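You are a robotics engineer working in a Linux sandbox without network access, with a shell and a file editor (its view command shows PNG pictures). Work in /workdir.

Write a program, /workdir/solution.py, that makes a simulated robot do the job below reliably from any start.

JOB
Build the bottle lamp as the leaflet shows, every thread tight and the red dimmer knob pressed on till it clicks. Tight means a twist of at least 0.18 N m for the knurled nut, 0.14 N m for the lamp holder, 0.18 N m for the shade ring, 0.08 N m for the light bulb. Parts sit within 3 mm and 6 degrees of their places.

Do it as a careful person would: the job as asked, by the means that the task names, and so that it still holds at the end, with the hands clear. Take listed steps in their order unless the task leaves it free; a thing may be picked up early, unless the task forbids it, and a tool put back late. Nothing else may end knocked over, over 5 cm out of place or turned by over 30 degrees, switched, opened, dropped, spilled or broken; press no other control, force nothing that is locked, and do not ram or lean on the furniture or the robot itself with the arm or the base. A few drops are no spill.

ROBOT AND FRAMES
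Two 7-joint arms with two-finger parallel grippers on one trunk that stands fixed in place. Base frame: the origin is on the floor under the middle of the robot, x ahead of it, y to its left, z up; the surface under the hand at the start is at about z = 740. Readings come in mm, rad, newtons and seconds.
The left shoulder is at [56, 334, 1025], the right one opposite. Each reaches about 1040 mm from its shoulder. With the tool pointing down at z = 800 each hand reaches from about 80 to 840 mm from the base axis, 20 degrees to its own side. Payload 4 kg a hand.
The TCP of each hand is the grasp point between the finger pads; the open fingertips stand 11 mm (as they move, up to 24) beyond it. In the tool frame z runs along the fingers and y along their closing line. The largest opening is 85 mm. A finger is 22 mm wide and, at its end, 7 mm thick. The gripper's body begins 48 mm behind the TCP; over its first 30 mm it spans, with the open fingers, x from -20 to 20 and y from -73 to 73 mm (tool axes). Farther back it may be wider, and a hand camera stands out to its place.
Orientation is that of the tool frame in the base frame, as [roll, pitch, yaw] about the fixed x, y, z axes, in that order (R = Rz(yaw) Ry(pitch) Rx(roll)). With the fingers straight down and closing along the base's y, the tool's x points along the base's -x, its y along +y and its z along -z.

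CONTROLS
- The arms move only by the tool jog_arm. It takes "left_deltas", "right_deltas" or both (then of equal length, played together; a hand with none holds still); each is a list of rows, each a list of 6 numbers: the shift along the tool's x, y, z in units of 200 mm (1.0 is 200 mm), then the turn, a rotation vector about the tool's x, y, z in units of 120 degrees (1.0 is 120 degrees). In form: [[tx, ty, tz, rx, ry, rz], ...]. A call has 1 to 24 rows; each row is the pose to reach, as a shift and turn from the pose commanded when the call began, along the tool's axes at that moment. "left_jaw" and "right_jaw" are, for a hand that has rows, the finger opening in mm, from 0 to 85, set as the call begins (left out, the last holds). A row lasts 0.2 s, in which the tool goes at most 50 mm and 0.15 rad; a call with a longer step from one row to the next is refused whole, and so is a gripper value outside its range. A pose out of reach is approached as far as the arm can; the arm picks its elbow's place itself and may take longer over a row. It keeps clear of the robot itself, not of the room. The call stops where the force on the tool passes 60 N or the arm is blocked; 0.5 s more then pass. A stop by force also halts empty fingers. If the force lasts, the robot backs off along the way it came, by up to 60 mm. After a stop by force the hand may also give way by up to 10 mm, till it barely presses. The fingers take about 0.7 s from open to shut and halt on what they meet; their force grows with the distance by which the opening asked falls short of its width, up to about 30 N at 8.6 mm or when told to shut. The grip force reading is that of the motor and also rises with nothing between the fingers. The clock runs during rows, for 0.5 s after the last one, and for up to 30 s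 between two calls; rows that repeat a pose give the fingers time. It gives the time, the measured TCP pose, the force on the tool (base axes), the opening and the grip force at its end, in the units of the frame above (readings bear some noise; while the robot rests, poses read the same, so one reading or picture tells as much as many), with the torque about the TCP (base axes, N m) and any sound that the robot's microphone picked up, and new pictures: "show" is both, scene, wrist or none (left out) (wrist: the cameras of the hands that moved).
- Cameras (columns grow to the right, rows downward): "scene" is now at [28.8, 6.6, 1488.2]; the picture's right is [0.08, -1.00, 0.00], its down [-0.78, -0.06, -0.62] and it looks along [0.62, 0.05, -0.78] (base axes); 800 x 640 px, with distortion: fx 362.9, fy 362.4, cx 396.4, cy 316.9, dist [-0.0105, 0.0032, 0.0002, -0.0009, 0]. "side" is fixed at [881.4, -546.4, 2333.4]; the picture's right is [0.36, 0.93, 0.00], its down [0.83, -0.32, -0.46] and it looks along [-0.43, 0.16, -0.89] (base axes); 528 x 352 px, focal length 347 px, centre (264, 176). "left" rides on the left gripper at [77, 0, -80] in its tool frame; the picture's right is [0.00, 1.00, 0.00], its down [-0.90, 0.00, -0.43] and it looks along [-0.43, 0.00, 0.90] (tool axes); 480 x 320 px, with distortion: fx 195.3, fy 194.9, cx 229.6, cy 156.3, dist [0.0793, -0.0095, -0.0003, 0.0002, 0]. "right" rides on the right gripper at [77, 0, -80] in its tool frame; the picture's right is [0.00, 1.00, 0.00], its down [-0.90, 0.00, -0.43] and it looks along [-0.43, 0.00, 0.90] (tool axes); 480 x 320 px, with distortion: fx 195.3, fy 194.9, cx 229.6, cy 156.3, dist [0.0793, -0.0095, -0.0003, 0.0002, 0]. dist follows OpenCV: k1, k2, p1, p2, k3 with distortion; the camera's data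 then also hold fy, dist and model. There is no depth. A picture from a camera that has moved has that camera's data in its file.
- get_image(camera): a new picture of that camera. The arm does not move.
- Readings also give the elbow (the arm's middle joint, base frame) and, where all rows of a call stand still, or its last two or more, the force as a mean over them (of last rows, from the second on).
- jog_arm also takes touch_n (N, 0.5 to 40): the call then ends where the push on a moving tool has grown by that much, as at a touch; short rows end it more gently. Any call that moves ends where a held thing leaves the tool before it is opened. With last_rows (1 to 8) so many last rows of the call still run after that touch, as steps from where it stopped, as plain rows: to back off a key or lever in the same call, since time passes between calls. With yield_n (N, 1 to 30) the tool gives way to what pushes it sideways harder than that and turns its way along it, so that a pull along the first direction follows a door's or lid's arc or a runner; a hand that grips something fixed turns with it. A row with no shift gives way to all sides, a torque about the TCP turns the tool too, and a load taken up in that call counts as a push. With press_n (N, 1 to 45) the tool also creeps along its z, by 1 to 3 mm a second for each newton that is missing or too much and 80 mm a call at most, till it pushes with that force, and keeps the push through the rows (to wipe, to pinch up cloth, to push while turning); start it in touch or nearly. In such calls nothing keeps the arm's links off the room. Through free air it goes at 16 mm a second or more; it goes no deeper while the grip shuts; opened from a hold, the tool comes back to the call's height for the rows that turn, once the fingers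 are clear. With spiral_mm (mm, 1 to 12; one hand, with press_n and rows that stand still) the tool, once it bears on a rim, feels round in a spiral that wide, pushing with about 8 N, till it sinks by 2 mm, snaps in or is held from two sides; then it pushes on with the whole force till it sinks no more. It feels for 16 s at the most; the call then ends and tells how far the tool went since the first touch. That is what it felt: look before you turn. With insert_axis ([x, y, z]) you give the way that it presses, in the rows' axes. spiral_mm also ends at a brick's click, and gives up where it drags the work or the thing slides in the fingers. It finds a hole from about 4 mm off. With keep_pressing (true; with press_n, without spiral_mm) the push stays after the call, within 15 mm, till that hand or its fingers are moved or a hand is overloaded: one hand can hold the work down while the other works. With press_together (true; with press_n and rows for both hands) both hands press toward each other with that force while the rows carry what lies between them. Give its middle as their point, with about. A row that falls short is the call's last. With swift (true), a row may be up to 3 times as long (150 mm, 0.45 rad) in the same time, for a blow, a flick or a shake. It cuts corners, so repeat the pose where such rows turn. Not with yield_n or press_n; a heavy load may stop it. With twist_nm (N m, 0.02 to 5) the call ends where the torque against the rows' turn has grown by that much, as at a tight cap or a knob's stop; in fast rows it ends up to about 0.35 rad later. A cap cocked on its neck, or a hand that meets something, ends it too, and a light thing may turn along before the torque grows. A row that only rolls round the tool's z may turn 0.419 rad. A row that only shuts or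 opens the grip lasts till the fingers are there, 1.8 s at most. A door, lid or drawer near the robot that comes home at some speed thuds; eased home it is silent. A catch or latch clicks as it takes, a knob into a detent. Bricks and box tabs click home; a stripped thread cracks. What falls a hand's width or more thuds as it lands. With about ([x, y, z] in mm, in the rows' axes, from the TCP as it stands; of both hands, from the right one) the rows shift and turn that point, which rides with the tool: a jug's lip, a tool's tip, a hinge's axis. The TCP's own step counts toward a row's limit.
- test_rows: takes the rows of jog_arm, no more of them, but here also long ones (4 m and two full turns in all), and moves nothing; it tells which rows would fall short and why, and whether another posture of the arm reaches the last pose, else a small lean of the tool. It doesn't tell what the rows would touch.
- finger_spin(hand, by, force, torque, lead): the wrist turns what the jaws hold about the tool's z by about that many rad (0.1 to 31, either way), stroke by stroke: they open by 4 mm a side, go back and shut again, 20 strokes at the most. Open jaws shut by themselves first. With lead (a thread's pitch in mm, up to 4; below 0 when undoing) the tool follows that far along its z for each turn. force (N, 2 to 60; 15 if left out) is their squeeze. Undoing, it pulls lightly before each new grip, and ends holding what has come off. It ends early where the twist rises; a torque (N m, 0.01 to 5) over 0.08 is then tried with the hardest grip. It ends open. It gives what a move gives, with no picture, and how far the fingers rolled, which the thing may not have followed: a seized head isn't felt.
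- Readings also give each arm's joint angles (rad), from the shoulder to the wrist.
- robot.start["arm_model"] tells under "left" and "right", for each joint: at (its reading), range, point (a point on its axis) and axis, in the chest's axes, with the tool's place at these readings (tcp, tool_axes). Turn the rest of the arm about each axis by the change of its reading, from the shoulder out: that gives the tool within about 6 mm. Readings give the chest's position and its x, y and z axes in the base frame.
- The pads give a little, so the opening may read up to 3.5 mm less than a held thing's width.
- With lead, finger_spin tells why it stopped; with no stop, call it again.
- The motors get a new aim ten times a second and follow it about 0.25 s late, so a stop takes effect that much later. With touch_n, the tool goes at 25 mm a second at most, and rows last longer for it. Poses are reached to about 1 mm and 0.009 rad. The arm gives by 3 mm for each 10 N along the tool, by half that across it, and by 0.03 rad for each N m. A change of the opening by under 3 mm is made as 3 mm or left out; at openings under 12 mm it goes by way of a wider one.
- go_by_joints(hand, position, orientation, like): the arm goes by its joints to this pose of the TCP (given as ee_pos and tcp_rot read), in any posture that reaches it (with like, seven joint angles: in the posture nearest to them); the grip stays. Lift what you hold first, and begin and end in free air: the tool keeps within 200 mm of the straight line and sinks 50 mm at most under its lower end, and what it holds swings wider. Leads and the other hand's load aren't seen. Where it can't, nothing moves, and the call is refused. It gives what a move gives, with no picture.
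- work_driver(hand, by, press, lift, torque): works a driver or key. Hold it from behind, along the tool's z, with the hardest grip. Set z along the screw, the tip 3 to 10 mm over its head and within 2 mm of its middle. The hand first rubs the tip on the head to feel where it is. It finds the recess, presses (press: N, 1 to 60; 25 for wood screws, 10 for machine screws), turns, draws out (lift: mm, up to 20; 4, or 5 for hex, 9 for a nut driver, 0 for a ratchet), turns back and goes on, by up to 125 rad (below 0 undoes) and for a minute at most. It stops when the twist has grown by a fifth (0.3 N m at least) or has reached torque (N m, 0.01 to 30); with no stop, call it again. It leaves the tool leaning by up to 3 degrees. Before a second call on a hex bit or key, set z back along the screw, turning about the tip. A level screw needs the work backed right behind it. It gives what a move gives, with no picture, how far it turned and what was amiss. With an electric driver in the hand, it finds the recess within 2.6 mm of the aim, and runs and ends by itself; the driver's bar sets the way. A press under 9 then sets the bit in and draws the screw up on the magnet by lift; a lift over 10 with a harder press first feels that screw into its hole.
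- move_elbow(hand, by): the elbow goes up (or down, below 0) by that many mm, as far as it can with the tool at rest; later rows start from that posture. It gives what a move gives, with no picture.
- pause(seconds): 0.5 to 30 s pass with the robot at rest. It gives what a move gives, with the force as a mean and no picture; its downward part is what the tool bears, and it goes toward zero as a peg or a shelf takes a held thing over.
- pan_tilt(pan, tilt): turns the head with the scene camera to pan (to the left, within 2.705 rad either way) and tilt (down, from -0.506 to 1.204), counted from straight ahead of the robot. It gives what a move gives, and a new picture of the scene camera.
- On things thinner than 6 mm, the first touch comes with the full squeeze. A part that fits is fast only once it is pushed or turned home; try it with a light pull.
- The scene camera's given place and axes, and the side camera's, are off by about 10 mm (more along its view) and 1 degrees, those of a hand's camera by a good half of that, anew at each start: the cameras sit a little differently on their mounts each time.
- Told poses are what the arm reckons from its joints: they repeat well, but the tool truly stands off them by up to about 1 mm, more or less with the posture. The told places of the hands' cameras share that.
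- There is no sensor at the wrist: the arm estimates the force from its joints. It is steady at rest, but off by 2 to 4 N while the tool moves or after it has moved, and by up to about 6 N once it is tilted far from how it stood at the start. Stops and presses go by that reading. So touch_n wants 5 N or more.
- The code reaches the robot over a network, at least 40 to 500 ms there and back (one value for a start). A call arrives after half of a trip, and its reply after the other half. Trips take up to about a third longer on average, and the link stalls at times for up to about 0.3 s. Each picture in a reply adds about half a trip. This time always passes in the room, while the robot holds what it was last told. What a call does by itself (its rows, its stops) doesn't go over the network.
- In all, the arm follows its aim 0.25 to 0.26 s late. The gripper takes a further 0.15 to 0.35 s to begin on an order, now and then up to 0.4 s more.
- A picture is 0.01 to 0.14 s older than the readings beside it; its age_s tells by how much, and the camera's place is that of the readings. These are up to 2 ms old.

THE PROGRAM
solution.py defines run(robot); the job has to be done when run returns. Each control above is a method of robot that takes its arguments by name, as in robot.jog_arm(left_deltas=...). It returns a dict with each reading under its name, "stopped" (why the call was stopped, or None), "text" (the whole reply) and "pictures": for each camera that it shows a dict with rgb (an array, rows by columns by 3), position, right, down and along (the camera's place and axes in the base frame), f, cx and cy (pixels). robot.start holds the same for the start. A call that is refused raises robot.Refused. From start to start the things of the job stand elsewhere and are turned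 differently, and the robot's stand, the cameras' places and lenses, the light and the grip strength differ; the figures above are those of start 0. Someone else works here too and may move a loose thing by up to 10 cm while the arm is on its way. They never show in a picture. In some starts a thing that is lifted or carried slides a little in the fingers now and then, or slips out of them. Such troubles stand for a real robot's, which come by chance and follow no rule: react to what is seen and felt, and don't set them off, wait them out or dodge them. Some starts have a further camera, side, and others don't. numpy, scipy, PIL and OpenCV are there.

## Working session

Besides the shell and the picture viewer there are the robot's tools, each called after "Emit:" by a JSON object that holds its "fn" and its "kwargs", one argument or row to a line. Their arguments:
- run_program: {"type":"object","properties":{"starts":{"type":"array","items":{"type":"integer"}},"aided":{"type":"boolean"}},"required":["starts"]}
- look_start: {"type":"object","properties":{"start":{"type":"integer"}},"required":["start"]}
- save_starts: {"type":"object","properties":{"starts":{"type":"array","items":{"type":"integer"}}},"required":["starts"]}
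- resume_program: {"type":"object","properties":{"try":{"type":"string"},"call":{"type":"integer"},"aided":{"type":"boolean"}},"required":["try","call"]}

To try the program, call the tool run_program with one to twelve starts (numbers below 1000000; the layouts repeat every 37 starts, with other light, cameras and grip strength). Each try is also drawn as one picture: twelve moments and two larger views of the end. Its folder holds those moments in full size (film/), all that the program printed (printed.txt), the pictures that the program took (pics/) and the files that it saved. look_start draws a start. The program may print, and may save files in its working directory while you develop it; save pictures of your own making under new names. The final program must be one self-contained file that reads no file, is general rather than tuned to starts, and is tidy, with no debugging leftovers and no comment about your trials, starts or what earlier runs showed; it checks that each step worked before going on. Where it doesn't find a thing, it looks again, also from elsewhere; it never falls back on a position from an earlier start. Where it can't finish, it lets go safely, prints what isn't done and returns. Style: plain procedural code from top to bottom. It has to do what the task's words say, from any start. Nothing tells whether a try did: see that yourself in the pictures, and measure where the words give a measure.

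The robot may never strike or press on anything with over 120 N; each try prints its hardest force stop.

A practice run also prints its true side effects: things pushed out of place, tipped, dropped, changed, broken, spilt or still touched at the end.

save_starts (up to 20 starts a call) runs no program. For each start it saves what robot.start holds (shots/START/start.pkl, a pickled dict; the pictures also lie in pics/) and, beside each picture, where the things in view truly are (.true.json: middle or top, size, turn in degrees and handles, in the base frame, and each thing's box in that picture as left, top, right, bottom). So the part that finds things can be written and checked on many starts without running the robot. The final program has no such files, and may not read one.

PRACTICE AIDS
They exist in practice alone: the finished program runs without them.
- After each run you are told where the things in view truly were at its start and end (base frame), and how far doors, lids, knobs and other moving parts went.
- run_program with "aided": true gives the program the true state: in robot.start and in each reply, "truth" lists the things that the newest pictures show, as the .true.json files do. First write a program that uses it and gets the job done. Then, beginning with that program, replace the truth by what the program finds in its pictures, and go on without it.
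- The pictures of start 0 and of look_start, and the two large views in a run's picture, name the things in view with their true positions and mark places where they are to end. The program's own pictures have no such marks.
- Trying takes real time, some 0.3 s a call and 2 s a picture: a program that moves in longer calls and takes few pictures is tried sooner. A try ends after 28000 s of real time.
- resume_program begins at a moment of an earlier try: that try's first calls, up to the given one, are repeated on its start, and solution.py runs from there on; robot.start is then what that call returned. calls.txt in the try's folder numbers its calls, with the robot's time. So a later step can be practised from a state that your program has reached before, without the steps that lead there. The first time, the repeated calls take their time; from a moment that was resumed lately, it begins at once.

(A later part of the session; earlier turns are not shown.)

```bash
cd /workdir && cat src/c_shapes.py && cat src/d_vision.py && cat dev/vis.py dev/data.py tmp/cal0.py tmp/ov.py
```

```text
# ---------------------------------------------------------------- the parts

def turned(*corners):
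    """Closed section (radius, height) of a turned part, counter-clockwise, with its middle at height 0."""
    section = np.array(corners, float)
    return section - [0.0, section[:, 1].max() / 2]


def tube(inner, outer, height):
    return turned((inner, 0), (outer, 0), (outer, height), (inner, height))


def bead(radius, height, end):
    bulge = np.linspace(-1, 1, 7)
    return turned((6, 0), *zip(np.sqrt(radius ** 2 - (radius ** 2 - end ** 2) * bulge ** 2), (bulge + 1) * height / 2), (6, height))


SHAPES = {
    "foot": turned((0, 0), (72, 0), (72, 24), (68, 28), (5, 28), (5, 229), (0, 229)),
    "knob": turned((3, 0), (10.5, 0), (10.5, 14.5), (9, 16), (0, 16), (0, 10), (3, 10)),
    "cup": turned((6, 0), (30, 0), (30, 13), (28, 13), (28, 3), (6, 3)),
    "bottle": turned((6, 0), (26, 0), (26, 76), (22, 86), (13, 92), (13, 120), (6, 120)),
    "collar": tube(14.5, 18.5, 14),
    "cap": turned((14, 0), (17, 0), (17, 9), (10, 13), (6, 13), (6, 8), (14, 8)),
    "yellow bead": bead(16, 22, 10),
    "spacer": tube(6, 11, 10),
    "green bead": bead(13.5, 18, 9),
    "nut": tube(5, 13.5, 11),
    "holder": turned((5, 0), (10.5, 0), (15, 4), (15, 18), (21, 18), (21, 22), (13.6, 22), (13.9, 52),
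                     (6, 52), (6, 33), (0, 33), (0, 8), (5, 8)),
    "carrier": tube(15, 20, 9),
    "ring": tube(14.2, 20, 12),
    "bulb": turned((0, 0), (3, 0), (5.5, 2.5), (5.5, 19), (7, 19), (19, 39), (21, 48), (19.4, 56), (14.8, 62.8), (8, 67.4), (0, 69)),
    "shade": turned((68.5, 0), (70, 0), (48, 96), (46.5, 96)),
}


# ---------------------------------------------------------------- cameras

def make_view(picture, camera, tool=None, width=None):
    rgb = picture["rgb"].astype(np.float32)
    return {"camera": camera, "rgb": rgb, "tool": tool, "width": width, "maps": {},
            "focal": np.array([picture["f"], picture.get("fy", picture["f"])], float),
            "middle": np.array([picture["cx"], picture["cy"]], float),
            "dist": np.array(picture.get("dist", np.zeros(5)), float),
            "told": (np.array(picture["position"], float),
                     np.array([picture["right"], picture["down"], picture["along"]], float).T)}


def eye_of(view, mount=None):
    """Place and axes of the camera, corrected by the error of its mount (shift, rotation vector)."""
    mount = STATE["mounts"][view["camera"]] if mount is None else mount
    position, axes = view["told"]
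    return position + axes @ mount[:3], axes @ Rotation.from_rotvec(np.radians(mount[3:])).as_matrix()


def project(view, points, eye=None):
    position, axes = eye or eye_of(view)
    local = (np.asarray(points, float) - position) @ axes
    flat = np.clip(local[..., :2] / np.maximum(local[..., 2:], 1e-3), -1.9, 1.9)
    x, y, (k1, k2, p1, p2, k3) = flat[..., 0], flat[..., 1], view["dist"]
    r2 = np.minimum(x * x + y * y, 3.0)
    scale = 1 + r2 * (k1 + r2 * (k2 + r2 * k3))
    bent = np.stack([x * scale + 2 * p1 * x * y + p2 * (r2 + 2 * x * x), y * scale + p1 * (r2 + 2 * y * y) + 2 * p2 * x * y], -1)
    return bent * view["focal"] + view["middle"]


def on_plane(view, pixels, height):
    """Where the rays of these pixels meet a level plane."""
    position, axes = eye_of(view)
    flat = cv2.undistortPoints(((np.asarray(pixels, float).reshape(-1, 1, 2) - view["middle"]) / view["focal"]), np.eye(3), view["dist"])
    rays = np.c_[flat.reshape(-1, 2), np.ones(len(flat))] @ axes.T
    return position + rays * ((height - position[2]) / np.minimum(rays[:, 2], -1e-3))[:, None]


def sample(image, pixels):
    pixels = np.asarray(pixels, np.float32)
    rows = pixels.reshape(-1, pixels.shape[-2], 2)
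    values = cv2.remap(image, rows[..., 0], rows[..., 1], cv2.INTER_LINEAR, borderMode=cv2.BORDER_REPLICATE)
    return values.reshape(pixels.shape[:-1] + image.shape[2:])


def in_sight(view, points, blockers=()):
    """Which points lie in the picture and are hidden neither by the hand nor by these spheres."""
    eye = eye_of(view)[0]
    pixels = project(view, points)
    seen = (pixels > 3).all(1) & (pixels < np.array(view["rgb"].shape[1::-1]) - 4).all(1)
    spheres = np.array(blockers, float).reshape(-1, 4)
    if view["tool"] is not None:
        own = hand_spheres(view["width"])[:59]
        own[:, :3] = view["tool"][0] + own[:, :3] @ view["tool"][1].T
        spheres = np.vstack([spheres, own + [0, 0, 0, 1.5]])
    rays, offsets = unit(points - eye), spheres[:, :3] - eye
    along = rays @ offsets.T
    hidden = ((offsets ** 2).sum(1) - along ** 2 < spheres[:, 3] ** 2) & (along > 0)
    return seen & ~(hidden & (along < np.linalg.norm(points - eye, axis=1)[:, None] + 25)).any(1)


# ---------------------------------------------------------------- outlines

def crossings(section, points, rays):
    """Distances along the rays at which they cross the surface of a turned shape (nan for none)."""
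    start, step = section, np.roll(section, -1, 0) - section
    normal = unit(np.stack([step[:, 1], -step[:, 0]], 1))
    rise = (normal * start).sum(1) - normal[:, 1] * points[:, 2:]
    climb = -normal[:, 1] * rays[:, 2:]
    flat = normal[:, 0] ** 2
    a = climb ** 2 - flat * (rays[:, :2] ** 2).sum(1)[:, None]
    b = rise * climb - flat * (points[:, :2] * rays[:, :2]).sum(1)[:, None]
    c = rise ** 2 - flat * (points[:, :2] ** 2).sum(1)[:, None]
    square = b * b - a * c
    root = np.sqrt(np.where(square > -1e-6, np.maximum(square, 0), np.nan))
    far = (-b + np.array([-1, 1])[:, None, None] * root) / np.where(np.abs(a) < 1e-9, 1e-9, a)
    hits = points[:, None] + far[..., None] * rays[:, None]
    offset = np.stack([np.hypot(hits[..., 0], hits[..., 1]), hits[..., 2]], -1) - start
    share = (offset * step).sum(-1) / (step ** 2).sum(1)
    real = (share >= 0) & (share <= 1) & (np.abs((offset * normal).sum(-1)) < 0.05) & (start[:, 0] + start[:, 0] + step[:, 0] > 0)
    return np.where(real, far, np.nan).transpose(1, 0, 2).reshape(len(points), -1)


def outline(view, section, centre, axis, blockers=(), spacing=2.0):
    """Visible edges of a turned shape: points, their outward directions, and which have the background behind them."""
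    eye = eye_of(view)[0]
    across = np.cross(axis, eye - centre + 1e-6)
    frame = np.array([np.cross(unit(across), axis), unit(across), axis])
    eye = frame @ (eye - centre)
    gap = spacing * np.linalg.norm(eye) / view["focal"][0]
    step = np.roll(section, -1, 0) - section
    normals = unit(np.stack([step[:, 1], -step[:, 0]], 1))
    rows = []
    for k, ((radius, height), normal) in enumerate(zip(section, normals)):
        before = normals[k - 1]
        if radius > 0 and before[0] * normal[1] - before[1] * normal[0] > 0:
            angles = np.linspace(-np.pi, np.pi, int(np.clip(2 * np.pi * radius / gap, 16, 140)), endpoint=False)
            toward = np.stack([eye[0] * np.cos(angles) - radius, np.full(len(angles), eye[2] - height)], 1)
            faces = (toward @ before > 0).astype(int) + (toward @ normal > 0)
            edge = (faces == 1) | ((faces == 2) & (before @ normal < 0.5))
            rows += [(angle, radius, height, *unit(before + normal), 1) for angle in angles[edge]]
        cosine = (normal @ [radius, height - eye[2]]) / max(normal[0] * eye[0], 1e-9)
        if normal[0] > 0.01 and abs(cosine) < 1:
            count = int(np.clip(np.linalg.norm(step[k]) / gap * np.sqrt(1 - cosine ** 2) * eye[0] / np.linalg.norm(eye), 1, 40))
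            rows += [(side * np.arccos(cosine), *(section[k] + (i + 0.5) / count * step[k]), *normal, 0)
                     for i in range(count) for side in (-1, 1)]
    angle, radius, height, out, up, rim = np.array(rows).T
    radial = np.stack([np.cos(angle), np.sin(angle), 0 * angle], 1)
    points = radial * radius[:, None] + UP * height[:, None]
    outward = radial * out[:, None] + UP * up[:, None]
    rays = unit(eye - points)
    far = crossings(section, points + 0.2 * outward, rays)
    square = unit(np.cross(np.cross(UP, radial), rays))
    outward = np.where(rim[:, None] > 0, square * np.where((square * outward).sum(1) < 0, -1, 1)[:, None], outward)
    points, outward = centre + points @ frame, outward @ frame
    keep = ~(far > 0).any(1) & in_sight(view, points, blockers)
    return points[keep], outward[keep], ~(far < 0).any(1)[keep]


def in_picture(view, points, outward):
    """Pixels of edge points and the directions across their edges."""
    eye = eye_of(view)
    pixels = project(view, points, eye)
    along = unit(project(view, points + 0.5 * np.cross(outward, unit(eye[0] - points)), eye) - pixels)
    return pixels, np.stack([along[:, 1], -along[:, 0]], 1)


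def contrast(inner, outer):
    """How different two colours are, with a change of hue counting for more than a change of light."""
    change = (inner - outer) / (0.5 * (inner + outer).mean(-1, keepdims=True) + 25)
    hue = inner / (inner.mean(-1, keepdims=True) + 15) - outer / (outer.mean(-1, keepdims=True) + 15)
    return np.sqrt(0.2 * (change ** 2).sum(-1) + (hue ** 2).sum(-1))


def trace(view, points, outward, reach):
    """Looks across an expected outline for the real one: its pixels, their directions and weights."""
    pixels, normals = in_picture(view, points, outward)
    offsets = np.arange(-reach - 1.5, reach + 1.6, 0.25)
    lines = pixels[:, None] + offsets[:, None] * normals[:, None]
    aside = 0.7 * normals[:, None, ::-1] * [-1, 1]
    colours = (sample(view["rgb"], lines - aside) + sample(view["rgb"], lines) + sample(view["rgb"], lines + aside)) / 3
    strength, offsets = contrast(colours[:, :-6], colours[:, 6:]), offsets[3:-3]
    peaks = (strength[:, 1:-1] >= strength[:, :-2]) & (strength[:, 1:-1] > strength[:, 2:])
    liked = np.sqrt(strength[:, 1:-1]) * peaks * np.exp(-0.5 * (offsets[1:-1] / reach) ** 2)
    best, rows = liked.argmax(1) + 1, np.arange(len(points))
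    before, top, after = strength[rows, best - 1], strength[rows, best], strength[rows, best + 1]
    found = offsets[best] + 0.125 * np.clip((after - before) / (2 * top - before - after + 1e-9), -1, 1)
    return pixels + found[:, None] * normals, normals, np.clip(top / 0.15, 0, 1) * (liked.max(1) > 0)


def edge_votes(view, pixels, normals, shifts):
    """For each shift of an outline, how much of it lies on edges of the picture."""
    moved = pixels + shifts[:, None]
    strength = contrast(sample(view["rgb"], moved - 0.8 * normals), sample(view["rgb"], moved + 0.8 * normals))
    return np.tanh(strength / 0.3).mean(1)


def disc(radius, step):
    ticks = np.arange(-int(radius / step), int(radius / step) + 1) * step
    grid = np.stack(np.meshgrid(ticks, ticks), -1).reshape(-1, 2)
    return grid[np.hypot(grid[:, 0], grid[:, 1]) <= radius]


def slide(view, section, centre, axis, radius, plane=UP, blockers=()):
    """Moves a shape within a plane, by up to radius, to where its outline lies best on the picture's edges."""
    points, outward, _ = outline(view, section, centre, axis, blockers)
    if len(points) < 6:
        return centre
    step = max(0.6 * np.linalg.norm(eye_of(view)[0] - centre) / view["focal"][0], radius / 22)
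    moves = disc(radius, step) @ frame_along(plane)[:, :2].T
    middle = points.mean(0)
    votes = edge_votes(view, *in_picture(view, points, outward), project(view, middle + moves) - project(view, middle))
    return centre + moves[votes.argmax()]


def misfit(view, points, found, eye=None):
    pixels, normals, weights = found
    return ((project(view, points, eye) - pixels) * normals).sum(1) * weights


def refine(views, section, centre, axis, slack, lean=0.0, reaches=(2.0, 1.25), blockers=()):
    """Fits a shape to the edges in the views. slack (x, y, z) and lean tell how far it may be from the guess."""
    guess = (np.asarray(centre, float), np.asarray(axis, float))
    sideways = frame_along(guess[1])[:, :2]
    scale = np.r_[slack, np.radians(lean), np.radians(lean)]

    def placed(change):
        change = change * scale
        return guess[0] + change[:3], Rotation.from_rotvec(sideways @ change[3:]).as_matrix()

    change, support = np.zeros(5), 0.0
    for reach in reaches:
        centre, turn = placed(change)
        traced = []
        for view in views:
            points, outward, _ = outline(view, section, centre, turn @ guess[1], blockers)
            if len(points) > 5:
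                traced.append((view, (points - centre) @ turn, trace(view, points, outward, reach), eye_of(view)))
        if not traced:
            return guess[0], guess[1], 0.0

        def errors(change):
            centre, turn = placed(change)
            return np.concatenate([misfit(view, centre + local @ turn.T, found, eye) for view, local, found, eye in traced] + [0.7 * change])

        fit = least_squares(errors, change, loss="cauchy", f_scale=0.3 * reach, max_nfev=12)
        change = fit.x
        weights = np.concatenate([found[2] for _, _, found, _ in traced])
        support = float(np.mean(weights * (np.abs(fit.fun[:-5]) < 0.8 * weights)))
    centre, turn = placed(change)
    return centre, turn @ guess[1], support
import sys,time;sys.path.insert(0,'/workdir/dev')
import glob
for f in sorted(glob.glob('/workdir/src/[a-z]_*.py')):exec(compile(open(f).read(),f,'exec'))
from data import *;from mont import mont
np.set_printoptions(precision=2,suppress=True,linewidth=190)
NAMES={'foot':'lamp foot','knob':'dimmer knob','cup':'brass foot cup','bottle':'drilled bottle','collar':'twine collar','cap':'brass neck cap','yellow bead':'yellow wooden bead','spacer':'white spacer','green bead':'green wooden bead','nut':'knurled nut','holder':'lamp holder','carrier':'shade carrier','ring':'shade ring','bulb':'light bulb','shade':'lamp shade'}
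SHORT={v:k for k,v in NAMES.items()}
def zero():STATE['mounts']={c:np.zeros(6) for c in('left','right','scene','side')}
zero()
def V(e):return make_view(e['pic'],e['cam'],e['pose'],e['w'])
def tc(e,n):
    t=e['all'][NAMES[n]];c=np.array(t['centre'],float)
    if t['tilt']==0 and t['foot_top_z'][0]==749:c[2]=749+SHAPES[n][:,1].max()
    return c,t['tilt']
def crop(view,pts,lists,size=200,pad=8):
    px=project(view,pts);lo=px.min(0)-pad;hi=px.max(0)+pad;c=(lo+hi)/2;s=size/(hi-lo).max()
    M=np.array([[s,0,size/2-s*c[0]],[0,s,size/2-s*c[1]]])
    im=cv2.warpAffine(view['rgb'][:,:,::-1].astype(np.uint8),M,(size,size),flags=cv2.INTER_CUBIC)
    for q,col in lists:
        for u in q@M[:,:2].T+M[:,2]:cv2.circle(im,(int(u[0]*16),int(u[1]*16)),14,col,-1,cv2.LINE_AA,4)
    return im
import os
if os.path.exists('/workdir/tmp/refcal.pkl'):REF=pickle.load(open('/workdir/tmp/refcal.pkl','rb'))
def useref(s):
    for h in HANDS:STATE['mounts'][h]=REF[s,h].copy()
def overlay(v,sec,c,ax,size=200,edges=True):
    p,o,b=outline(v,sec,c,ax)
    if len(p)<3:return np.zeros((size,size,3),np.uint8)
    return crop(v,p,[(project(v,p),(0,0,255))],size)
import pickle,glob,numpy as np
STARTS=[0,2,9,14,15,22,25,28,30,33,17,5]
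def load(s,run='017'):
    L=pickle.load(open(f'/workdir/runs/{run}_start{s}/log.pkl','rb'))
    T={}
    for e in L:
        for n,t in e['truth'].items():T.setdefault(n,t)
    for e in L:
        T={**T,**e['truth']};e['all']=T
    return L
exec(open('/workdir/dev/vis.py').read())
def refcal(L,h,m):
    items=[(V(e),n,tc(e,n)[0]) for e in L if e['cam']==h for n in SHAPES if NAMES[n] in e['truth'] and tc(e,n)[1]==0 and n not in('bulb','carrier','shade','holder','collar')]
    for it in range(3):
        STATE['mounts'][h]=m;obs=[]
        for v,n,c in items:
            if len(outline(v,SHAPES[n],c,UP)[0])<15:continue
            c2=slide(v,SHAPES[n],c,UP,6);c2,_,sup=refine([v],SHAPES[n],c2,UP,(2,2,0))
            g=c*[1,1,0]+[0,0,749+min(28,SHAPES[n][:,1].max()*1.6)] if n!='bottle' else c
            if sup>0.5:obs.append((v,g,project(v,g+c2-c),np.linalg.norm(eye_of(v)[0]-g)/195))
        def res(m):return np.concatenate([(project(v,p,eye_of(v,m))-q)*k/(0.6+0.2*k) for v,p,q,k in obs]+[m/[6,6,12,.7,.7,.7]])
        r=least_squares(res,m,loss='soft_l1');m=r.x
    STATE['mounts'][h]=m
    return m,np.sqrt(np.mean(r.fun**2)),len(obs)
out={}
for s in STARTS:
    L=load(s)
    for h in HANDS:
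        t=time.time();m,e,k=refcal(L,h,REF[s,h]);out[s,h]=m;print(s,h,m,round(e,2),k,round(time.time()-t,1))
pickle.dump(out,open('/workdir/tmp/refcal.pkl','wb'))
exec(open('/workdir/dev/vis.py').read())
ims=[];lab=[]
names=sys.argv[1].split(',')
for n in names:
  k=0
  for s in STARTS:
    L=load(s);useref(s)
    for e in L:
        if e['tag']!=NAMES[n]:continue
        c,t=tc(e,n)
        if t or k>=6:continue
        if n=='carrier':c[2]=753.5
        if n=='shade':c[2]=749+48
        v=V(e);c2,ax,sup=refine([v],SHAPES[n],slide(v,SHAPES[n],c,UP,6),UP,(2,2,0))
        ims.append(overlay(v,SHAPES[n],c2,ax,260));lab.append('%s %.1f %.1f %.2f'%(n[:4],*(c2-c)[:2],sup));k+=1
mont(ims,6,'/workdir/tmp/a.png',1,lab)
```

```bash
cd /workdir && cat dev/aid.py dev/arm0.py dev/exp5.py dev/exp6.py dev/mock.py dev/mont.py; ls runs shots/0 shots/0/pics; cat shots/0/pics/000_scene.true.json | head -c 3000
```

```text
np.set_printoptions(precision=2,suppress=True,linewidth=170)
TR={}
_call=call
def call(control,**a):
    r=_call(control,**a)
    for t in r.get('truth') or []:TR[t['name']]=t
    if r.get('stopped') and 'as much as was asked' not in r['stopped']:print('   STOP',control,r['stopped'][:200])
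    return r
def T(n):return np.array(TR[n]['centre'],float)
def rep(h,tag=''):
    r=STATE['reply']
    print(tag,'| t',r['time'],h[0],r[h+'_ee_pos'],tool_angles(pose(h)[1]).round(1),'F',r[h+'_contact_force'],'M',r[h+'_moment'],'w',r[h+'_grip_width'],r[h+'_grip_force'])
    std=('time','left_','right_','chest','head')
    for l in r['text'].split('\n'):
        if not l.startswith(std) and 'joints allow' not in l and 'stops so far' not in l:print('     >>',l[:300])
def tr(*names):
    call('get_image',camera='side')
    for n in names:print('   T',n,TR[n]['centre'],TR[n]['yaw'],TR[n]['tilt'],TR[n]['foot_top_z'])
def obstacles(skip=()):
    L=[]
    for n,t in TR.items():
        if n in skip or n in('lamp project board','lamp leaflet') or 'size' not in t or 'towel' in n or 'cloth' in n or n==STATE.get('held'):continue
        c=t['centre']
        if n=='lamp foot':L+=[(c[0],c[1],72,740,778),(c[0],c[1],5,740,978)]
        else:L.append((c[0],c[1],max(t['size'][:2])/2+(25 if n=='shade carrier' else 0),t['foot_top_z'][0],t['foot_top_z'][1]))
    return L
def load_spheres(h):return STATE['load'].get(h)
def setup(robot):
    STATE.update(robot=robot,reply=robot.start,aim={},parked={'left':False,'right':False},load={})
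    for t in robot.start.get('truth') or []:TR[t['name']]=t
    import pickle,os
    STATE['arms']={h:arm_model(ARM0 if 'arm_model' not in robot.start else robot.start,h) for h in HANDS}
def setboard(c):
    STATE['board']={'centre':np.array(c[:2],float),'axes':np.eye(2),'half':np.array([170,430.])};STATE['leaflet']=200
def home():
    for h in HANDS:
        go_by_joints(h,*rest_pose(h));STATE['parked'][h]=True
def grasp_pose(h,c,z0,width,tilt,skip,azs=range(-180,180,10),above=8):
    "part axis through c, floor z0"
    best=None
    tip=fingertip(width);t=np.radians(abs(tilt))
    low=(tip-3.5)*np.cos(t)+7.3*np.sin(t)+3.7
    for az in azs:
        R=tool_rot(az,tilt);zc=max(z0+1.5+low,c[2]+above*np.cos(t))
        d=(zc-c[2])/np.cos(t) if abs(tilt)<1 else min(tip-7,(zc-c[2])/np.cos(t))
        p=np.array([c[0],c[1],zc])-R[:,2]*[1,1,0]*d
        rm=stroke_margin(h,p[None],R[None],[0*UP,20*UP,45*UP])[0]
        cl=clearance(h,p[None],R[None],width+14,obstacles(skip),fingers_on_floor=True)[0]
        out=heading(p-STATE['arms'][h]['shoulder'])
        s=min(cl,15)+min(rm,0.3)*30-abs(wrap(az-out))*0.02-(100 if rm<0 else 0)
        if best is None or s>best[0]:best=(s,p,R,cl,rm)
    return best[1],best[2]
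def pick(h,n,width,tilt,c=None,z0=BOARD_Z,**k):
    c0=T(n);c=c0 if c is None else c
    p,R=grasp_pose(h,c,z0,width,tilt,(n,),**k)
    travel(h,p+[0,0,45],R,jaw=width+16,onward=[-45*UP])
    move(h,p,R,step=15);set_jaw(h,0);rep(h,'grip '+n)
    P,RR=pose(h);STATE['held']=n
    off=RR.T@(c0-P);STATE['load'][h]=np.array([[*off,max(TR[n]['size'])/2]])
    shift(h,[0,0,40]);return off,RR.T@UP
def over(h,off,tilt,target,az=None):
    az=heading(target-STATE['arms'][h]['shoulder']) if az is None else az
    R=tool_rot(az,tilt);return target-R@off,R
def release(h,extra=12):
    set_jaw(h,opening(h)+extra);STATE['load'][h]=None;STATE['held']=None
def over(h,off,tilt,target,az=None,drop=0,posts=None,w=50):
    if az is None:
        best=None;out=heading(target-STATE['arms'][h]['shoulder'])
        for a in range(-180,180,10):
            R=tool_rot(a,tilt);p=target-R@off;P=np.array([p,p-[0,0,drop],p-[0,0,drop]-R[:,2]*60]);RR=np.array([R]*3)
            rm=stroke_margin(h,p[None],R[None],[0*UP,-drop/2*UP,-drop*UP,-drop*UP-R[:,2]*60])[0];cl=clearance(h,P,RR,w,obstacles(('lamp foot',)) if posts is None else posts).min()
            s=min(cl,15)+min(rm,0.3)*30-abs(wrap(a-out))*0.02-(100 if rm<0 else 0)
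            if best is None or s>best[0]:best=(s,a)
        az=best[1]
    R=tool_rot(az,tilt);return target-R@off,R
def roll(h,by,lead=0.0,jaw=None,step=0.41,**o):
    p,R=aim(h);n=int(np.ceil(abs(by)/step))
    poses=[(p,R)]*(jaw is not None)+[(p+R[:,2]*lead*a/(2*np.pi),R@Rotation.from_rotvec([0,0,a]).as_matrix()) for a in np.arange(1,n+1)/n*by]
    rows=[[0]*6]*(jaw is not None)+[[0,0,lead*a/(2*np.pi)/200,0,0,a/np.radians(120)] for a in np.arange(1,n+1)/n*by]
    if jaw is not None:o[h+'_jaw']=jaw
    o[h+'_deltas']=[[float(v) for v in r] for r in rows]
    r=call('jog_arm',**o);STATE['aim'][h]=None if r['stopped'] or 'press_n' in o else poses[-1]
    return r
ARM0={'arm_model': {'left': {'at': [-0.44052, 0.32079, -0.79604, 1.41005, 0.22742, 1.50447, 2.79741], 'range': [[-3.05433, 3.05433], [-2.19911, 2.19911], [-3.05433, 3.05433], [0.03491, 2.53073], [-3.05433, 3.05433], [-2.04204, 2.04204], [-3.05433, 3.05433]], 'point': [[60.0, 330.0, -128.4], [57.7, 334.9, 0.0], [115.0, 368.9, 199.6], [173.0, 391.3, 400.7], [366.7, 315.2, 388.4], [466.2, 279.3, 381.4], [466.1, 279.1, 214.0]], 'axis': [[0.0, 0.0, -1.0], [-0.4265, 0.9045, 0.0], [0.2852, 0.1345, 0.949], [0.315, 0.922, -0.2253], [0.9392, -0.337, -0.0659], [0.3377, 0.9412, -0.0003], [0.0002, -0.0004, -1.0]], 'slides': [False, False, False, False, False, False, False], 'tcp': [466.2, 279.1, 71.9], 'tool_axes': [[-1.0, 0.0003, -0.0002], [0.0003, 1.0, -0.0004], [0.0002, -0.0004, -1.0]]}, 'right': {'at': [-0.0075, 0.58032, -0.69743, 1.29992, 0.3646, 1.38841, 2.47016], 'range': [[-3.05433, 3.05433], [-2.19911, 2.19911], [-3.05433, 3.05433], [0.03491, 2.53073], [-3.05433, 3.05433], [-2.04204, 2.04204], [-3.05433, 3.05433]], 'point': [[60.0, -330.0, -128.4], [60.0, -335.4, 0.0], [175.3, -342.6, 175.9], [287.2, -338.6, 354.1],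 [444.1, -205.8, 318.6], [525.5, -140.8, 299.4], [525.2, -140.4, 132.0]], 'axis': [[0.0, 0.0, 1.0], [0.0074, 1.0, 0.0], [-0.5483, 0.0041, -0.8363], [-0.5314, 0.7705, 0.3522], [-0.7689, -0.6131, 0.1811], [-0.6232, 0.7821, 0.0016], [0.0007, -0.0014, 1.0]], 'slides': [False, False, False, False, False, False, False], 'tcp': [525.1, -140.2, -10.1], 'tool_axes': [[-1.0, -0.0014, 0.0007], [-0.0014, 1.0, 0.0014], [-0.0007, 0.0014, -1.0]]}}, 'chest position': [0.1, 0.1, 1024.7], 'chest axes': [[1.0, 0.0004, 0.0], [-0.0004, 1.0, 0.0], [0.0, 0.0, 1.0]]}
PROF={'lamp holder':np.array([(0,10.5),(4,15),(17.5,15),(17.5,21),(21.5,21),(21.5,13.5),(34,13.5),(34,14),(52,14)],float),
      'light bulb':np.array([(0,3),(2.5,5.5),(19,5.5),(19,7),(40,19),(48,21),(56,19.4),(63,14.7),(69,3)],float)}
def proj(p,P):
    P=np.atleast_2d(P)-np.asarray(p['position']);z=P@np.asarray(p['along']);x=P@np.asarray(p['right'])/z;y=P@np.asarray(p['down'])/z
    k=1+p['dist'][0]*(x*x+y*y)+p['dist'][1]*(x*x+y*y)**2
    return np.stack([p['f']*x*k+p['cx'],p['fy']*y*k+p['cy']],1)
def lying_axis(h,n):
    tr(n);c=T(n);out=heading(c-STATE['arms'][h]['shoulder'])
    R=tool_rot(out,25);travel(h,c+[0,0,240]-R@[77,0,-80],R,jaw=85)
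    pic=call('get_image',camera=h)['pictures'][h];c=T(n);tilt=np.radians(TR[n]['tilt'])
    im=pic['rgb'].astype(float);m=((im.max(2)-im.min(2))/(im.max(2)+1)<0.17)&(im.mean(2)>70)
    u=proj(pic,c)[0].astype(int);m=m[u[1]-55:u[1]+55,u[0]-55:u[0]+55].astype(np.float32)*2-1
    best=None;pr=PROF[n];t=np.linspace(0,2*np.pi,24)
    for az in range(0,360,2):
        ax=level(az)*np.sin(tilt)+UP*np.cos(tilt);F=frame_along(ax);tm=np.zeros((90,90),np.uint8)
        rings=[proj(pic,c+ax*(z-pr[-1,0]/2)+r*(np.outer(np.cos(t),F[:,0])+np.outer(np.sin(t),F[:,1])))-u+45 for z,r in pr]
        for a,b in zip(rings,rings[1:]):cv2.fillConvexPoly(tm,cv2.convexHull((np.vstack([a,b])*16).astype(np.int32)),1,shift=4)
        s=cv2.matchTemplate(m,tm.astype(np.float32),cv2.TM_CCORR).max()
        if best is None or s>best[0]:best=(s,ax,tm.sum(),az)
    print(n,'axis',best,c);return c,best[1]
def pick_lying(h,n,zgrip,w,tilt,depth):
    c,ax=lying_axis(h,n);L=PROF[n][-1,0];g=c+ax*(zgrip-L/2)
    best=None
    for t in (tilt,tilt-15,tilt-30,0,-20):
      for R in(tool_rot(heading(-ax),t),tool_rot(heading(ax),-t)):
        p=g-R[:,2]*depth
        rm=stroke_margin(h,p[None],R[None],[0*UP,45*UP])[0];cl=clearance(h,p[None],R[None],w+14,obstacles((n,)))[0]
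        s=min(cl,3)*3+min(rm,0.1)*300+t*0.3+(3 if R[:,0]@UP>0 else 0)
        if best is None or s>best[0]:best=(s,p,R,cl,rm,t)
    s,p,R,cl,rm,t=best;print('grasp',p,tool_angles(R),cl,rm)
    travel(h,p+[0,0,45],R,jaw=w+20,onward=[-45*UP]);call('get_image',camera=h)
    move(h,p,R,step=10,touch_n=8);set_jaw(h,0);rep(h,'grip '+n);tr(n)
    P,RR=pose(h);STATE['held']=n;off=RR.T@(T(n)-P);STATE['load'][h]=np.array([[*off,L/2]])
    shift(h,[0,0,40]);call('get_image',camera=h);tr(n)
    return off,RR.T@ax
def upright_over(h,off,axt,target,drop=30):
    R0=frame_along(axt).T;best=None
    for a in range(0,360,10):
        R=Rotation.from_euler('z',a,degrees=True).as_matrix()@R0;p=target-R@off
        rm=stroke_margin(h,p[None],R[None],[0*UP,-drop*UP,-drop*UP-R[:,2]*50])[0]
        if best is None or rm>best[0]:best=(rm,p,R)
    return best[1],best[2]
def seat(h,n,depth,press=8):
    R=aim(h)[1];shift(h,[0,0,-depth],step=4,touch_n=5);rep(h,n+' touch');tr(n,'lamp foot')
    jog(h,[aim(h)]*3,press_n=press,spiral_mm=3,insert_axis=(R.T@-UP).tolist());rep(h,'spiral');tr(n,'lamp foot')
def tight(h,n,lead,torque,by=12.5,calls=12):
    for k in range(calls):
        r=call('finger_spin',hand=h,by=by,lead=lead,torque=torque);rep(h,'spin '+n);print(joints_now(h));tr(n,'lamp foot')
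        if r['stopped']:break
    STATE['aim'][h]=None;STATE['load'][h]=None;STATE['held']=None
    call('get_image',camera='scene');shift(h,[0,0,50]);call('get_image',camera=h)
def regrasp(h,n,z,w):
    f=T('lamp foot');tr(n);c=T(n);p=np.array([c[0],c[1],z]);R=tool_rot(heading(p-STATE['arms'][h]['shoulder']),0)
    travel(h,p+[0,0,60],R,jaw=w+16,onward=[-60*UP]);call('get_image',camera=h);move(h,p,R,step=12,touch_n=6);rep(h,'at '+n)
def retry(fn,*a):
    for k in range(2):
        try:return fn(*a)
        except StepFailed as e:
            print('FAILED',e)
            for h in HANDS:STATE['load'][h]=None
            STATE['held']=None
def stack(h,n,w,tilt,zc):
    tr(n);c=T(n);hh=TR[n]['size'][2]
    if zc:c[2]=zc
    off,ax=pick(h,n,w,tilt,c);f=T('lamp foot');drop=210 if tilt>50 or zc else 100
    p,R=over(h,off,tilt,np.array([f[0],f[1],978+hh/2+12]),drop=drop,posts=[]);travel(h,p,R,onward=[-drop*UP]);call('get_image',camera=h)
    shift(h,(T('lamp foot')-T(n))*[1,1,0]+[0,0,-8]);shift(h,[0,0,-22],step=5,touch_n=6);rep(h,n+' enter')
    if n=='knurled nut':return tight(h,n,1.0,0.27)
    if STATE['reply']['stopped']:
        jog(h,[aim(h)]*3,press_n=8,spiral_mm=4,insert_axis=(R.T@-UP).tolist());rep(h,'spiral')
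    shift(h,[0,0,-drop-20],step=10,touch_n=7);rep(h,n+' down');tr(n)
    release(h);shift(h,-R[:,2]*45);tr(n,'lamp foot')
def holder(h):
    n='lamp holder';off,axt=pick_lying(h,n,39,28,50,10);f=T('lamp foot')
    p,R=upright_over(h,off,axt,np.array([f[0],f[1],978+26+12]));travel(h,p,R,onward=[-30*UP]);call('get_image',camera=h);tr(n)
    shift(h,(T('lamp foot')-T(n))*[1,1,0]+[0,0,-8]);seat(h,n,20)
    release(h);shift(h,-R[:,2]*45);call('get_image',camera=h);tr(n)
    regrasp(h,n,T(n)[2]+26-2,28);tight(h,n,1.0,0.21)
def carrier(h):
    n='shade carrier';tr(n);c=T(n);y=TR[n]['yaw'];out=heading(c-STATE['arms'][h]['shoulder'])
    az=min((y+45+90*k for k in range(4)),key=lambda a:abs(wrap(a-out)))
    off,ax=pick(h,n,41,0,c,azs=[az]);STATE['load'][h]=np.array([[*(off+[a,b,0]),12] for a in(-55,55) for b in(-55,55)]);call('get_image',camera=h)
    H=T('lamp holder');p,R=over(h,off,0,H+[0,0,26+6+12],posts=[]);travel(h,p,R);call('get_image',camera=h);tr(n)
    shift(h,(T('lamp holder')-T(n))*[1,1,0]+[0,0,-8]);shift(h,[0,0,-50],step=5,touch_n=6);rep(h,'carrier down');tr(n)
    release(h);shift(h,[0,0,50]);call('get_image',camera=h);tr(n)
def ring(h):
    n='shade ring';tr(n);off,ax=pick(h,n,40,0)
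    H=T('lamp holder');p,R=over(h,off,0,H+[0,0,26+6+12],posts=[]);travel(h,p,R);call('get_image',camera=h);tr(n)
    shift(h,(T('lamp holder')-T(n))*[1,1,0]+[0,0,-8]);seat(h,n,30);tight(h,n,2.0,0.27)
def bulb(h):
    n='light bulb';off,axt=pick_lying(h,n,48,42,50,8);H=T('lamp holder')
    p,R=upright_over(h,off,axt,H+[0,0,26+34.5+12]);travel(h,p,R,onward=[-30*UP]);call('get_image',camera=h);tr(n)
    shift(h,(T('lamp holder')-T(n))*[1,1,0]+[0,0,-8]);seat(h,n,30)
    release(h);shift(h,-R[:,2]*45);call('get_image',camera=h);tr(n)
    regrasp(h,n,T(n)[2]+13.5+8,42);tight(h,n,2.0,0.12,by=6.3)
def shade(h):
    n='lamp shade';tr(n);c=T(n);c[2]=858
    off,ax=pick(h,n,18,20,c,z0=848);call('get_image',camera=h);H=T('lamp holder')
    STATE['load'][h]=np.array([[*(off+ax*-20),80]])
    p,R=over(h,off,20,np.array([H[0],H[1],T('light bulb')[2]+35+58+15]),drop=100,posts=[]);travel(h,p,R,onward=[-100*UP]);call('get_image',camera=h);tr(n)
    shift(h,(T('lamp holder')-T(n))*[1,1,0]+[0,0,-8]);shift(h,[0,0,-130],step=8,touch_n=5);rep(h,'shade down');tr(n)
    release(h);shift(h,[0,0,30]);call('get_image',camera=h);tr(n,'shade carrier')
def run(robot):
    setup(robot);setboard(T('lamp project board'));home()
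    if abs(T('lamp foot')[0]-492)<2:
      for a in(('brass foot cup',60,56,None),('drilled bottle',26,30,858),('twine collar',37,30,None),('brass neck cap',33,30,None),('yellow wooden bead',32,30,None),('white spacer',22,30,None),('green wooden bead',27,30,None),('knurled nut',27,0,None)):
        retry(stack,'left',*a)
      retry(holder,'right')
    else:
      for fn in(holder,carrier,ring,bulb,shade):retry(fn,'right')
    park('right')
import pickle
LOG=[]
def snap(h,tag):
    r=call('get_image',camera=h)
    LOG.append(dict(tag=tag,cam=h,pic=r['pictures'][h],pose=pose(h) if h in HANDS else None,w=opening(h) if h in HANDS else None,truth={t['name']:t for t in r.get('truth') or []},time=STATE['reply']['time']))
def cam_pose(c,az,tilt):
    R=tool_rot(az,tilt);return np.array(c,float)-R@[77,0,-80],R
def run(robot):
    setup(robot)
    setboard(T('lamp project board') if 'lamp project board' in TR else [430,0])
    try:
        for h in HANDS:
            p,R=pose(h);move(h,[p[0],p[1],max(p[2],1085)],jaw=0)
            go_by_joints(h,np.array([370,500*(1 if h=='left' else -1),1085.]),tool_rot(0));STATE['parked'][h]=True
        snap('scene','scene')
        for h,s in(('left',1),('right',-1)):
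            for c,az,tilt in(((520,290*s,1165),0,25),((440,150*s,1130),-60*s,8),((560,260*s,1150),-75*s,50),((450,240*s,1150),40*s,25)):
                travel(h,*cam_pose(c,az,tilt));snap(h,'survey')
        snap('scene','scene2')
        for n,t in list(TR.items()):
            if 'size' not in t or n in('lamp project board','lamp leaflet') or 'towel' in n or 'cloth' in n:continue
            c=T(n);h='left' if c[1]>T('lamp foot')[1]-1 else 'right'
            top=c+[0,0,t['size'][2]/2] if t['tilt']<40 else c+[0,0,15]
            if n=='lamp foot':todo=[(top,30),(c+52*level(t['yaw']-90)-[0,0,70],25)]
            else:todo=[(top,np.random.choice([0,15,30,30,50]))]
            for g,tilt in todo:
                best=None
                for az in range(-180,180,15):
                  for tl in(tilt,30,45):
                    R=tool_rot(az,tl);p=g+[0,0,50]-R[:,2]*12
                    rm=stroke_margin(h,p[None],R[None],[0*UP])[0];cl=clearance(h,p[None],R[None],60,obstacles())[0]
                    sc=min(cl,20)+min(rm,0.25)*60-(100 if rm<0 else 0)-(5 if tl!=tilt else 0)+np.random.rand()*2+(3 if reach_margin(h,p[None],R[None],1)[0]>0.1 else 0)
                    if best is None or sc>best[0]:best=(sc,p,R,cl,rm)
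                if best[3]<10 or best[4]<0:print('skip',n,best[3:]);continue
                try:
                    travel(h,best[1],best[2],jaw=min(85,t['size'][0]+20) if t['size'][0]<70 else 40);snap(h,n)
                except StepFailed as e:print('FAIL',n,e)
    finally:
        pickle.dump(LOG,open('log.pkl','wb'))
import pickle,copy,sys,numpy as np
sys.path.insert(0,'/workdir/dev')
from truth import truth
from scipy.spatial.transform import Rotation as Rot
class Mock:
    class Refused(Exception):pass
    def __init__(s,n):
        s.start=pickle.load(open(f'/workdir/shots/{n}/start.pkl','rb'));s.start['truth']=list(truth(n).values())
        s.r={k:v for k,v in s.start.items() if k not in('pictures','arm_model','truth')};s.r['text']='';s.r['pictures']={};s.n=0
        for h in('left','right'):s.r[h+'_elbow']=[0,0,2000]
    def out(s):s.n+=1;return dict(s.r)
    def jog_arm(s,**k):
        for h in('left','right'):
            if h+'_deltas' in k:
                rows=np.array(k[h+'_deltas']);assert len(rows)<=24
                p=np.array(s.r[h+'_ee_pos']);R=Rot.from_euler('xyz',s.r[h+'_tcp_rot'])
                full=np.vstack([np.zeros(6),rows]);assert np.linalg.norm(np.diff(full[:,:3],axis=0),axis=1).max()*200<=(150 if k.get('swift') else 50)
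                Q=Rot.from_rotvec(full[:,3:]*np.radians(120));assert (Q[:-1].inv()*Q[1:]).magnitude().max()<=0.45
                s.r[h+'_ee_pos']=list(p+R.apply(rows[-1,:3]*200));s.r[h+'_tcp_rot']=list((R*Q[-1]).as_euler('xyz'))
                if h+'_jaw' in k:s.r[h+'_grip_width']=k[h+'_jaw'] or 30
                s.r['time']+=0.5+0.2*len(rows)
        return s.out()
    def go_by_joints(s,hand,position,orientation,like=None):
        s.r[hand+'_joint angles']=like;s.r['time']+=5;s.r[hand+'_ee_pos']=position;s.r[hand+'_tcp_rot']=orientation;return s.out()
    def get_image(s,camera):return {"pictures":{camera:0}}
    def __getattr__(s,n):return lambda **k:s.out()
import sys,cv2,numpy as np
def mont(ims,cols,out,scale=1.0,labels=None):
    ims=[cv2.resize(i,None,fx=scale,fy=scale,interpolation=cv2.INTER_CUBIC if scale>1 else cv2.INTER_AREA) for i in ims]
    h=max(i.shape[0] for i in ims);w=max(i.shape[1] for i in ims)
    rows=(len(ims)+cols-1)//cols
    M=np.zeros((rows*h,cols*w,3),np.uint8)
    for k,i in enumerate(ims):
        r,c=divmod(k,cols);M[r*h:r*h+i.shape[0],c*w:c*w+i.shape[1]]=i
        if labels: cv2.putText(M,str(labels[k]),(c*w+3,r*h+14),cv2.FONT_HERSHEY_SIMPLEX,0.5,(0,255,255),1,cv2.LINE_AA)
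    cv2.imwrite(out,M)
if __name__=='__main__':
    out,cols,scale=sys.argv[1],int(sys.argv[2]),float(sys.argv[3])
    mont([cv2.imread(f) for f in sys.argv[4:]],cols,out,scale,[f[-22:] for f in sys.argv[4:]])
runs:
003_start0
004_start30
005_start0
006_start0
007_start0
008_start0
009_start1
010_start1
011_start1
012_start1
013_start1
014_start1
015_start1
016_start18
016_start22
016_start29
017_start0
017_start14
017_start15
017_start17
017_start2
017_start22
017_start25
017_start28
017_start30
017_start33
017_start5
017_start9

shots/0:
pics
start.pkl

shots/0/pics:
000_left.json
000_left.png
000_left.true.json
000_right.json
000_right.png
000_right.true.json
000_scene.json
000_scene.png
000_scene.true.json
000_side.json
000_side.png
000_side.true.json
{"time_s": 0.0, "things": [{"name": "lamp foot", "centre": [562.0, 79.0, 863.0], "size": [144.0, 144.0, 229.0], "yaw": 94.0, "tilt": 0, "foot_top_z": [749.0, 978.0], "box": [352, 272, 409, 361]}, {"name": "brass foot cup", "centre": [603.0, 310.0, 755.0], "size": [60.0, 60.0, 13.0], "yaw": 179.0, "tilt": 0, "foot_top_z": [749.0, 762.0], "box": [283, 309, 307, 329]}, {"name": "drilled bottle", "centre": [500.0, 221.0, 809.0], "size": [52.0, 52.0, 120.0], "yaw": 153.0, "tilt": 0, "foot_top_z": [749.0, 869.0], "box": [305, 322, 331, 364]}, {"name": "twine collar", "centre": [599.0, 402.0, 756.0], "size": [37.0, 37.0, 14.0], "yaw": 159.0, "tilt": 0, "foot_top_z": [749.0, 763.0], "box": [254, 312, 268, 326]}, {"name": "brass neck cap", "centre": [717.0, 232.0, 755.0], "size": [34.0, 34.0, 13.0], "yaw": 148.0, "tilt": 0, "foot_top_z": [749.0, 762.0], "box": [326, 285, 339, 295]}, {"name": "yellow wooden bead", "centre": [479.0, 404.0, 760.0], "size": [32.0, 30.0, 22.0], "yaw": 124.0, "tilt": 0, "foot_top_z": [749.0, 771.0], "box":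 [237, 349, 252, 362]}, {"name": "white spacer", "centre": [529.0, 446.0, 754.0], "size": [22.0, 21.0, 10.0], "yaw": -73.0, "tilt": 0, "foot_top_z": [749.0, 759.0], "box": [231, 335, 241, 344]}, {"name": "green wooden bead", "centre": [644.0, 242.0, 758.0], "size": [27.0, 26.0, 18.0], "yaw": -87.0, "tilt": 0, "foot_top_z": [749.0, 767.0], "box": [319, 304, 329, 314]}, {"name": "shade carrier", "centre": [528.0, -322.0, 755.0], "size": [115.0, 115.0, 13.0], "yaw": -102.0, "tilt": 0, "foot_top_z": [749.0, 762.0], "box": [517, 333, 568, 383]}, {"name": "lamp shade", "centre": [716.0, -273.0, 807.0], "size": [140.0, 140.0, 116.0], "yaw": 76.0, "tilt": 0, "foot_top_z": [749.0, 865.0], "box": [486, 265, 538, 320]}, {"name": "knurled nut", "centre": [478.0, 337.0, 754.0], "size": [27.0, 26.0, 11.0], "yaw": -162.0, "tilt": 0, "foot_top_z": [749.0, 760.0], "box": [266, 353, 278, 365]}, {"name": "lamp holder", "centre": [480.0, -54.0, 768.0], "size": [42.0, 42.0, 52.0], "yaw": -66.0, "tilt": 104, "foot_top_z": [742.0, 795.0], "box": [421, 356, 445, 374]}, {"name": "shade ring", "centre": [458.0, -183.0, 755.0], "size": [40.0, 40.0, 12.0], "yaw": 73.0, "tilt": 0, "foot_top_z": [749.0, 761.0], "box": [478, 370, 497, 388]}, {"name": "light bulb", "centre": [588.0, -66.0, 783.0], "size": [42.0, 42.0, 69.0], "yaw": -90.0, "tilt": 0, "foot_top_z": [749.0, 818.0], "box": [430, 314, 448, 332]}, {"name": "dimmer knob", "centre": [739.0, 95.0, 757.0], "size": [21.0, 21.0, 16.0], "yaw": -136.0, "tilt": 0, "foot_top_z": [749.0, 764.0], "box": [379, 282, 385, 291]}, {"name": "lamp project board", "centre": [619.0, 84.0, 752.0], "size": [860.0, 340.0, 25.0], "yaw": -90.0, "tilt": 0, "foot_top_z": [740.0, 765.0], "box": [199, 270, 558, 389]}]}
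```

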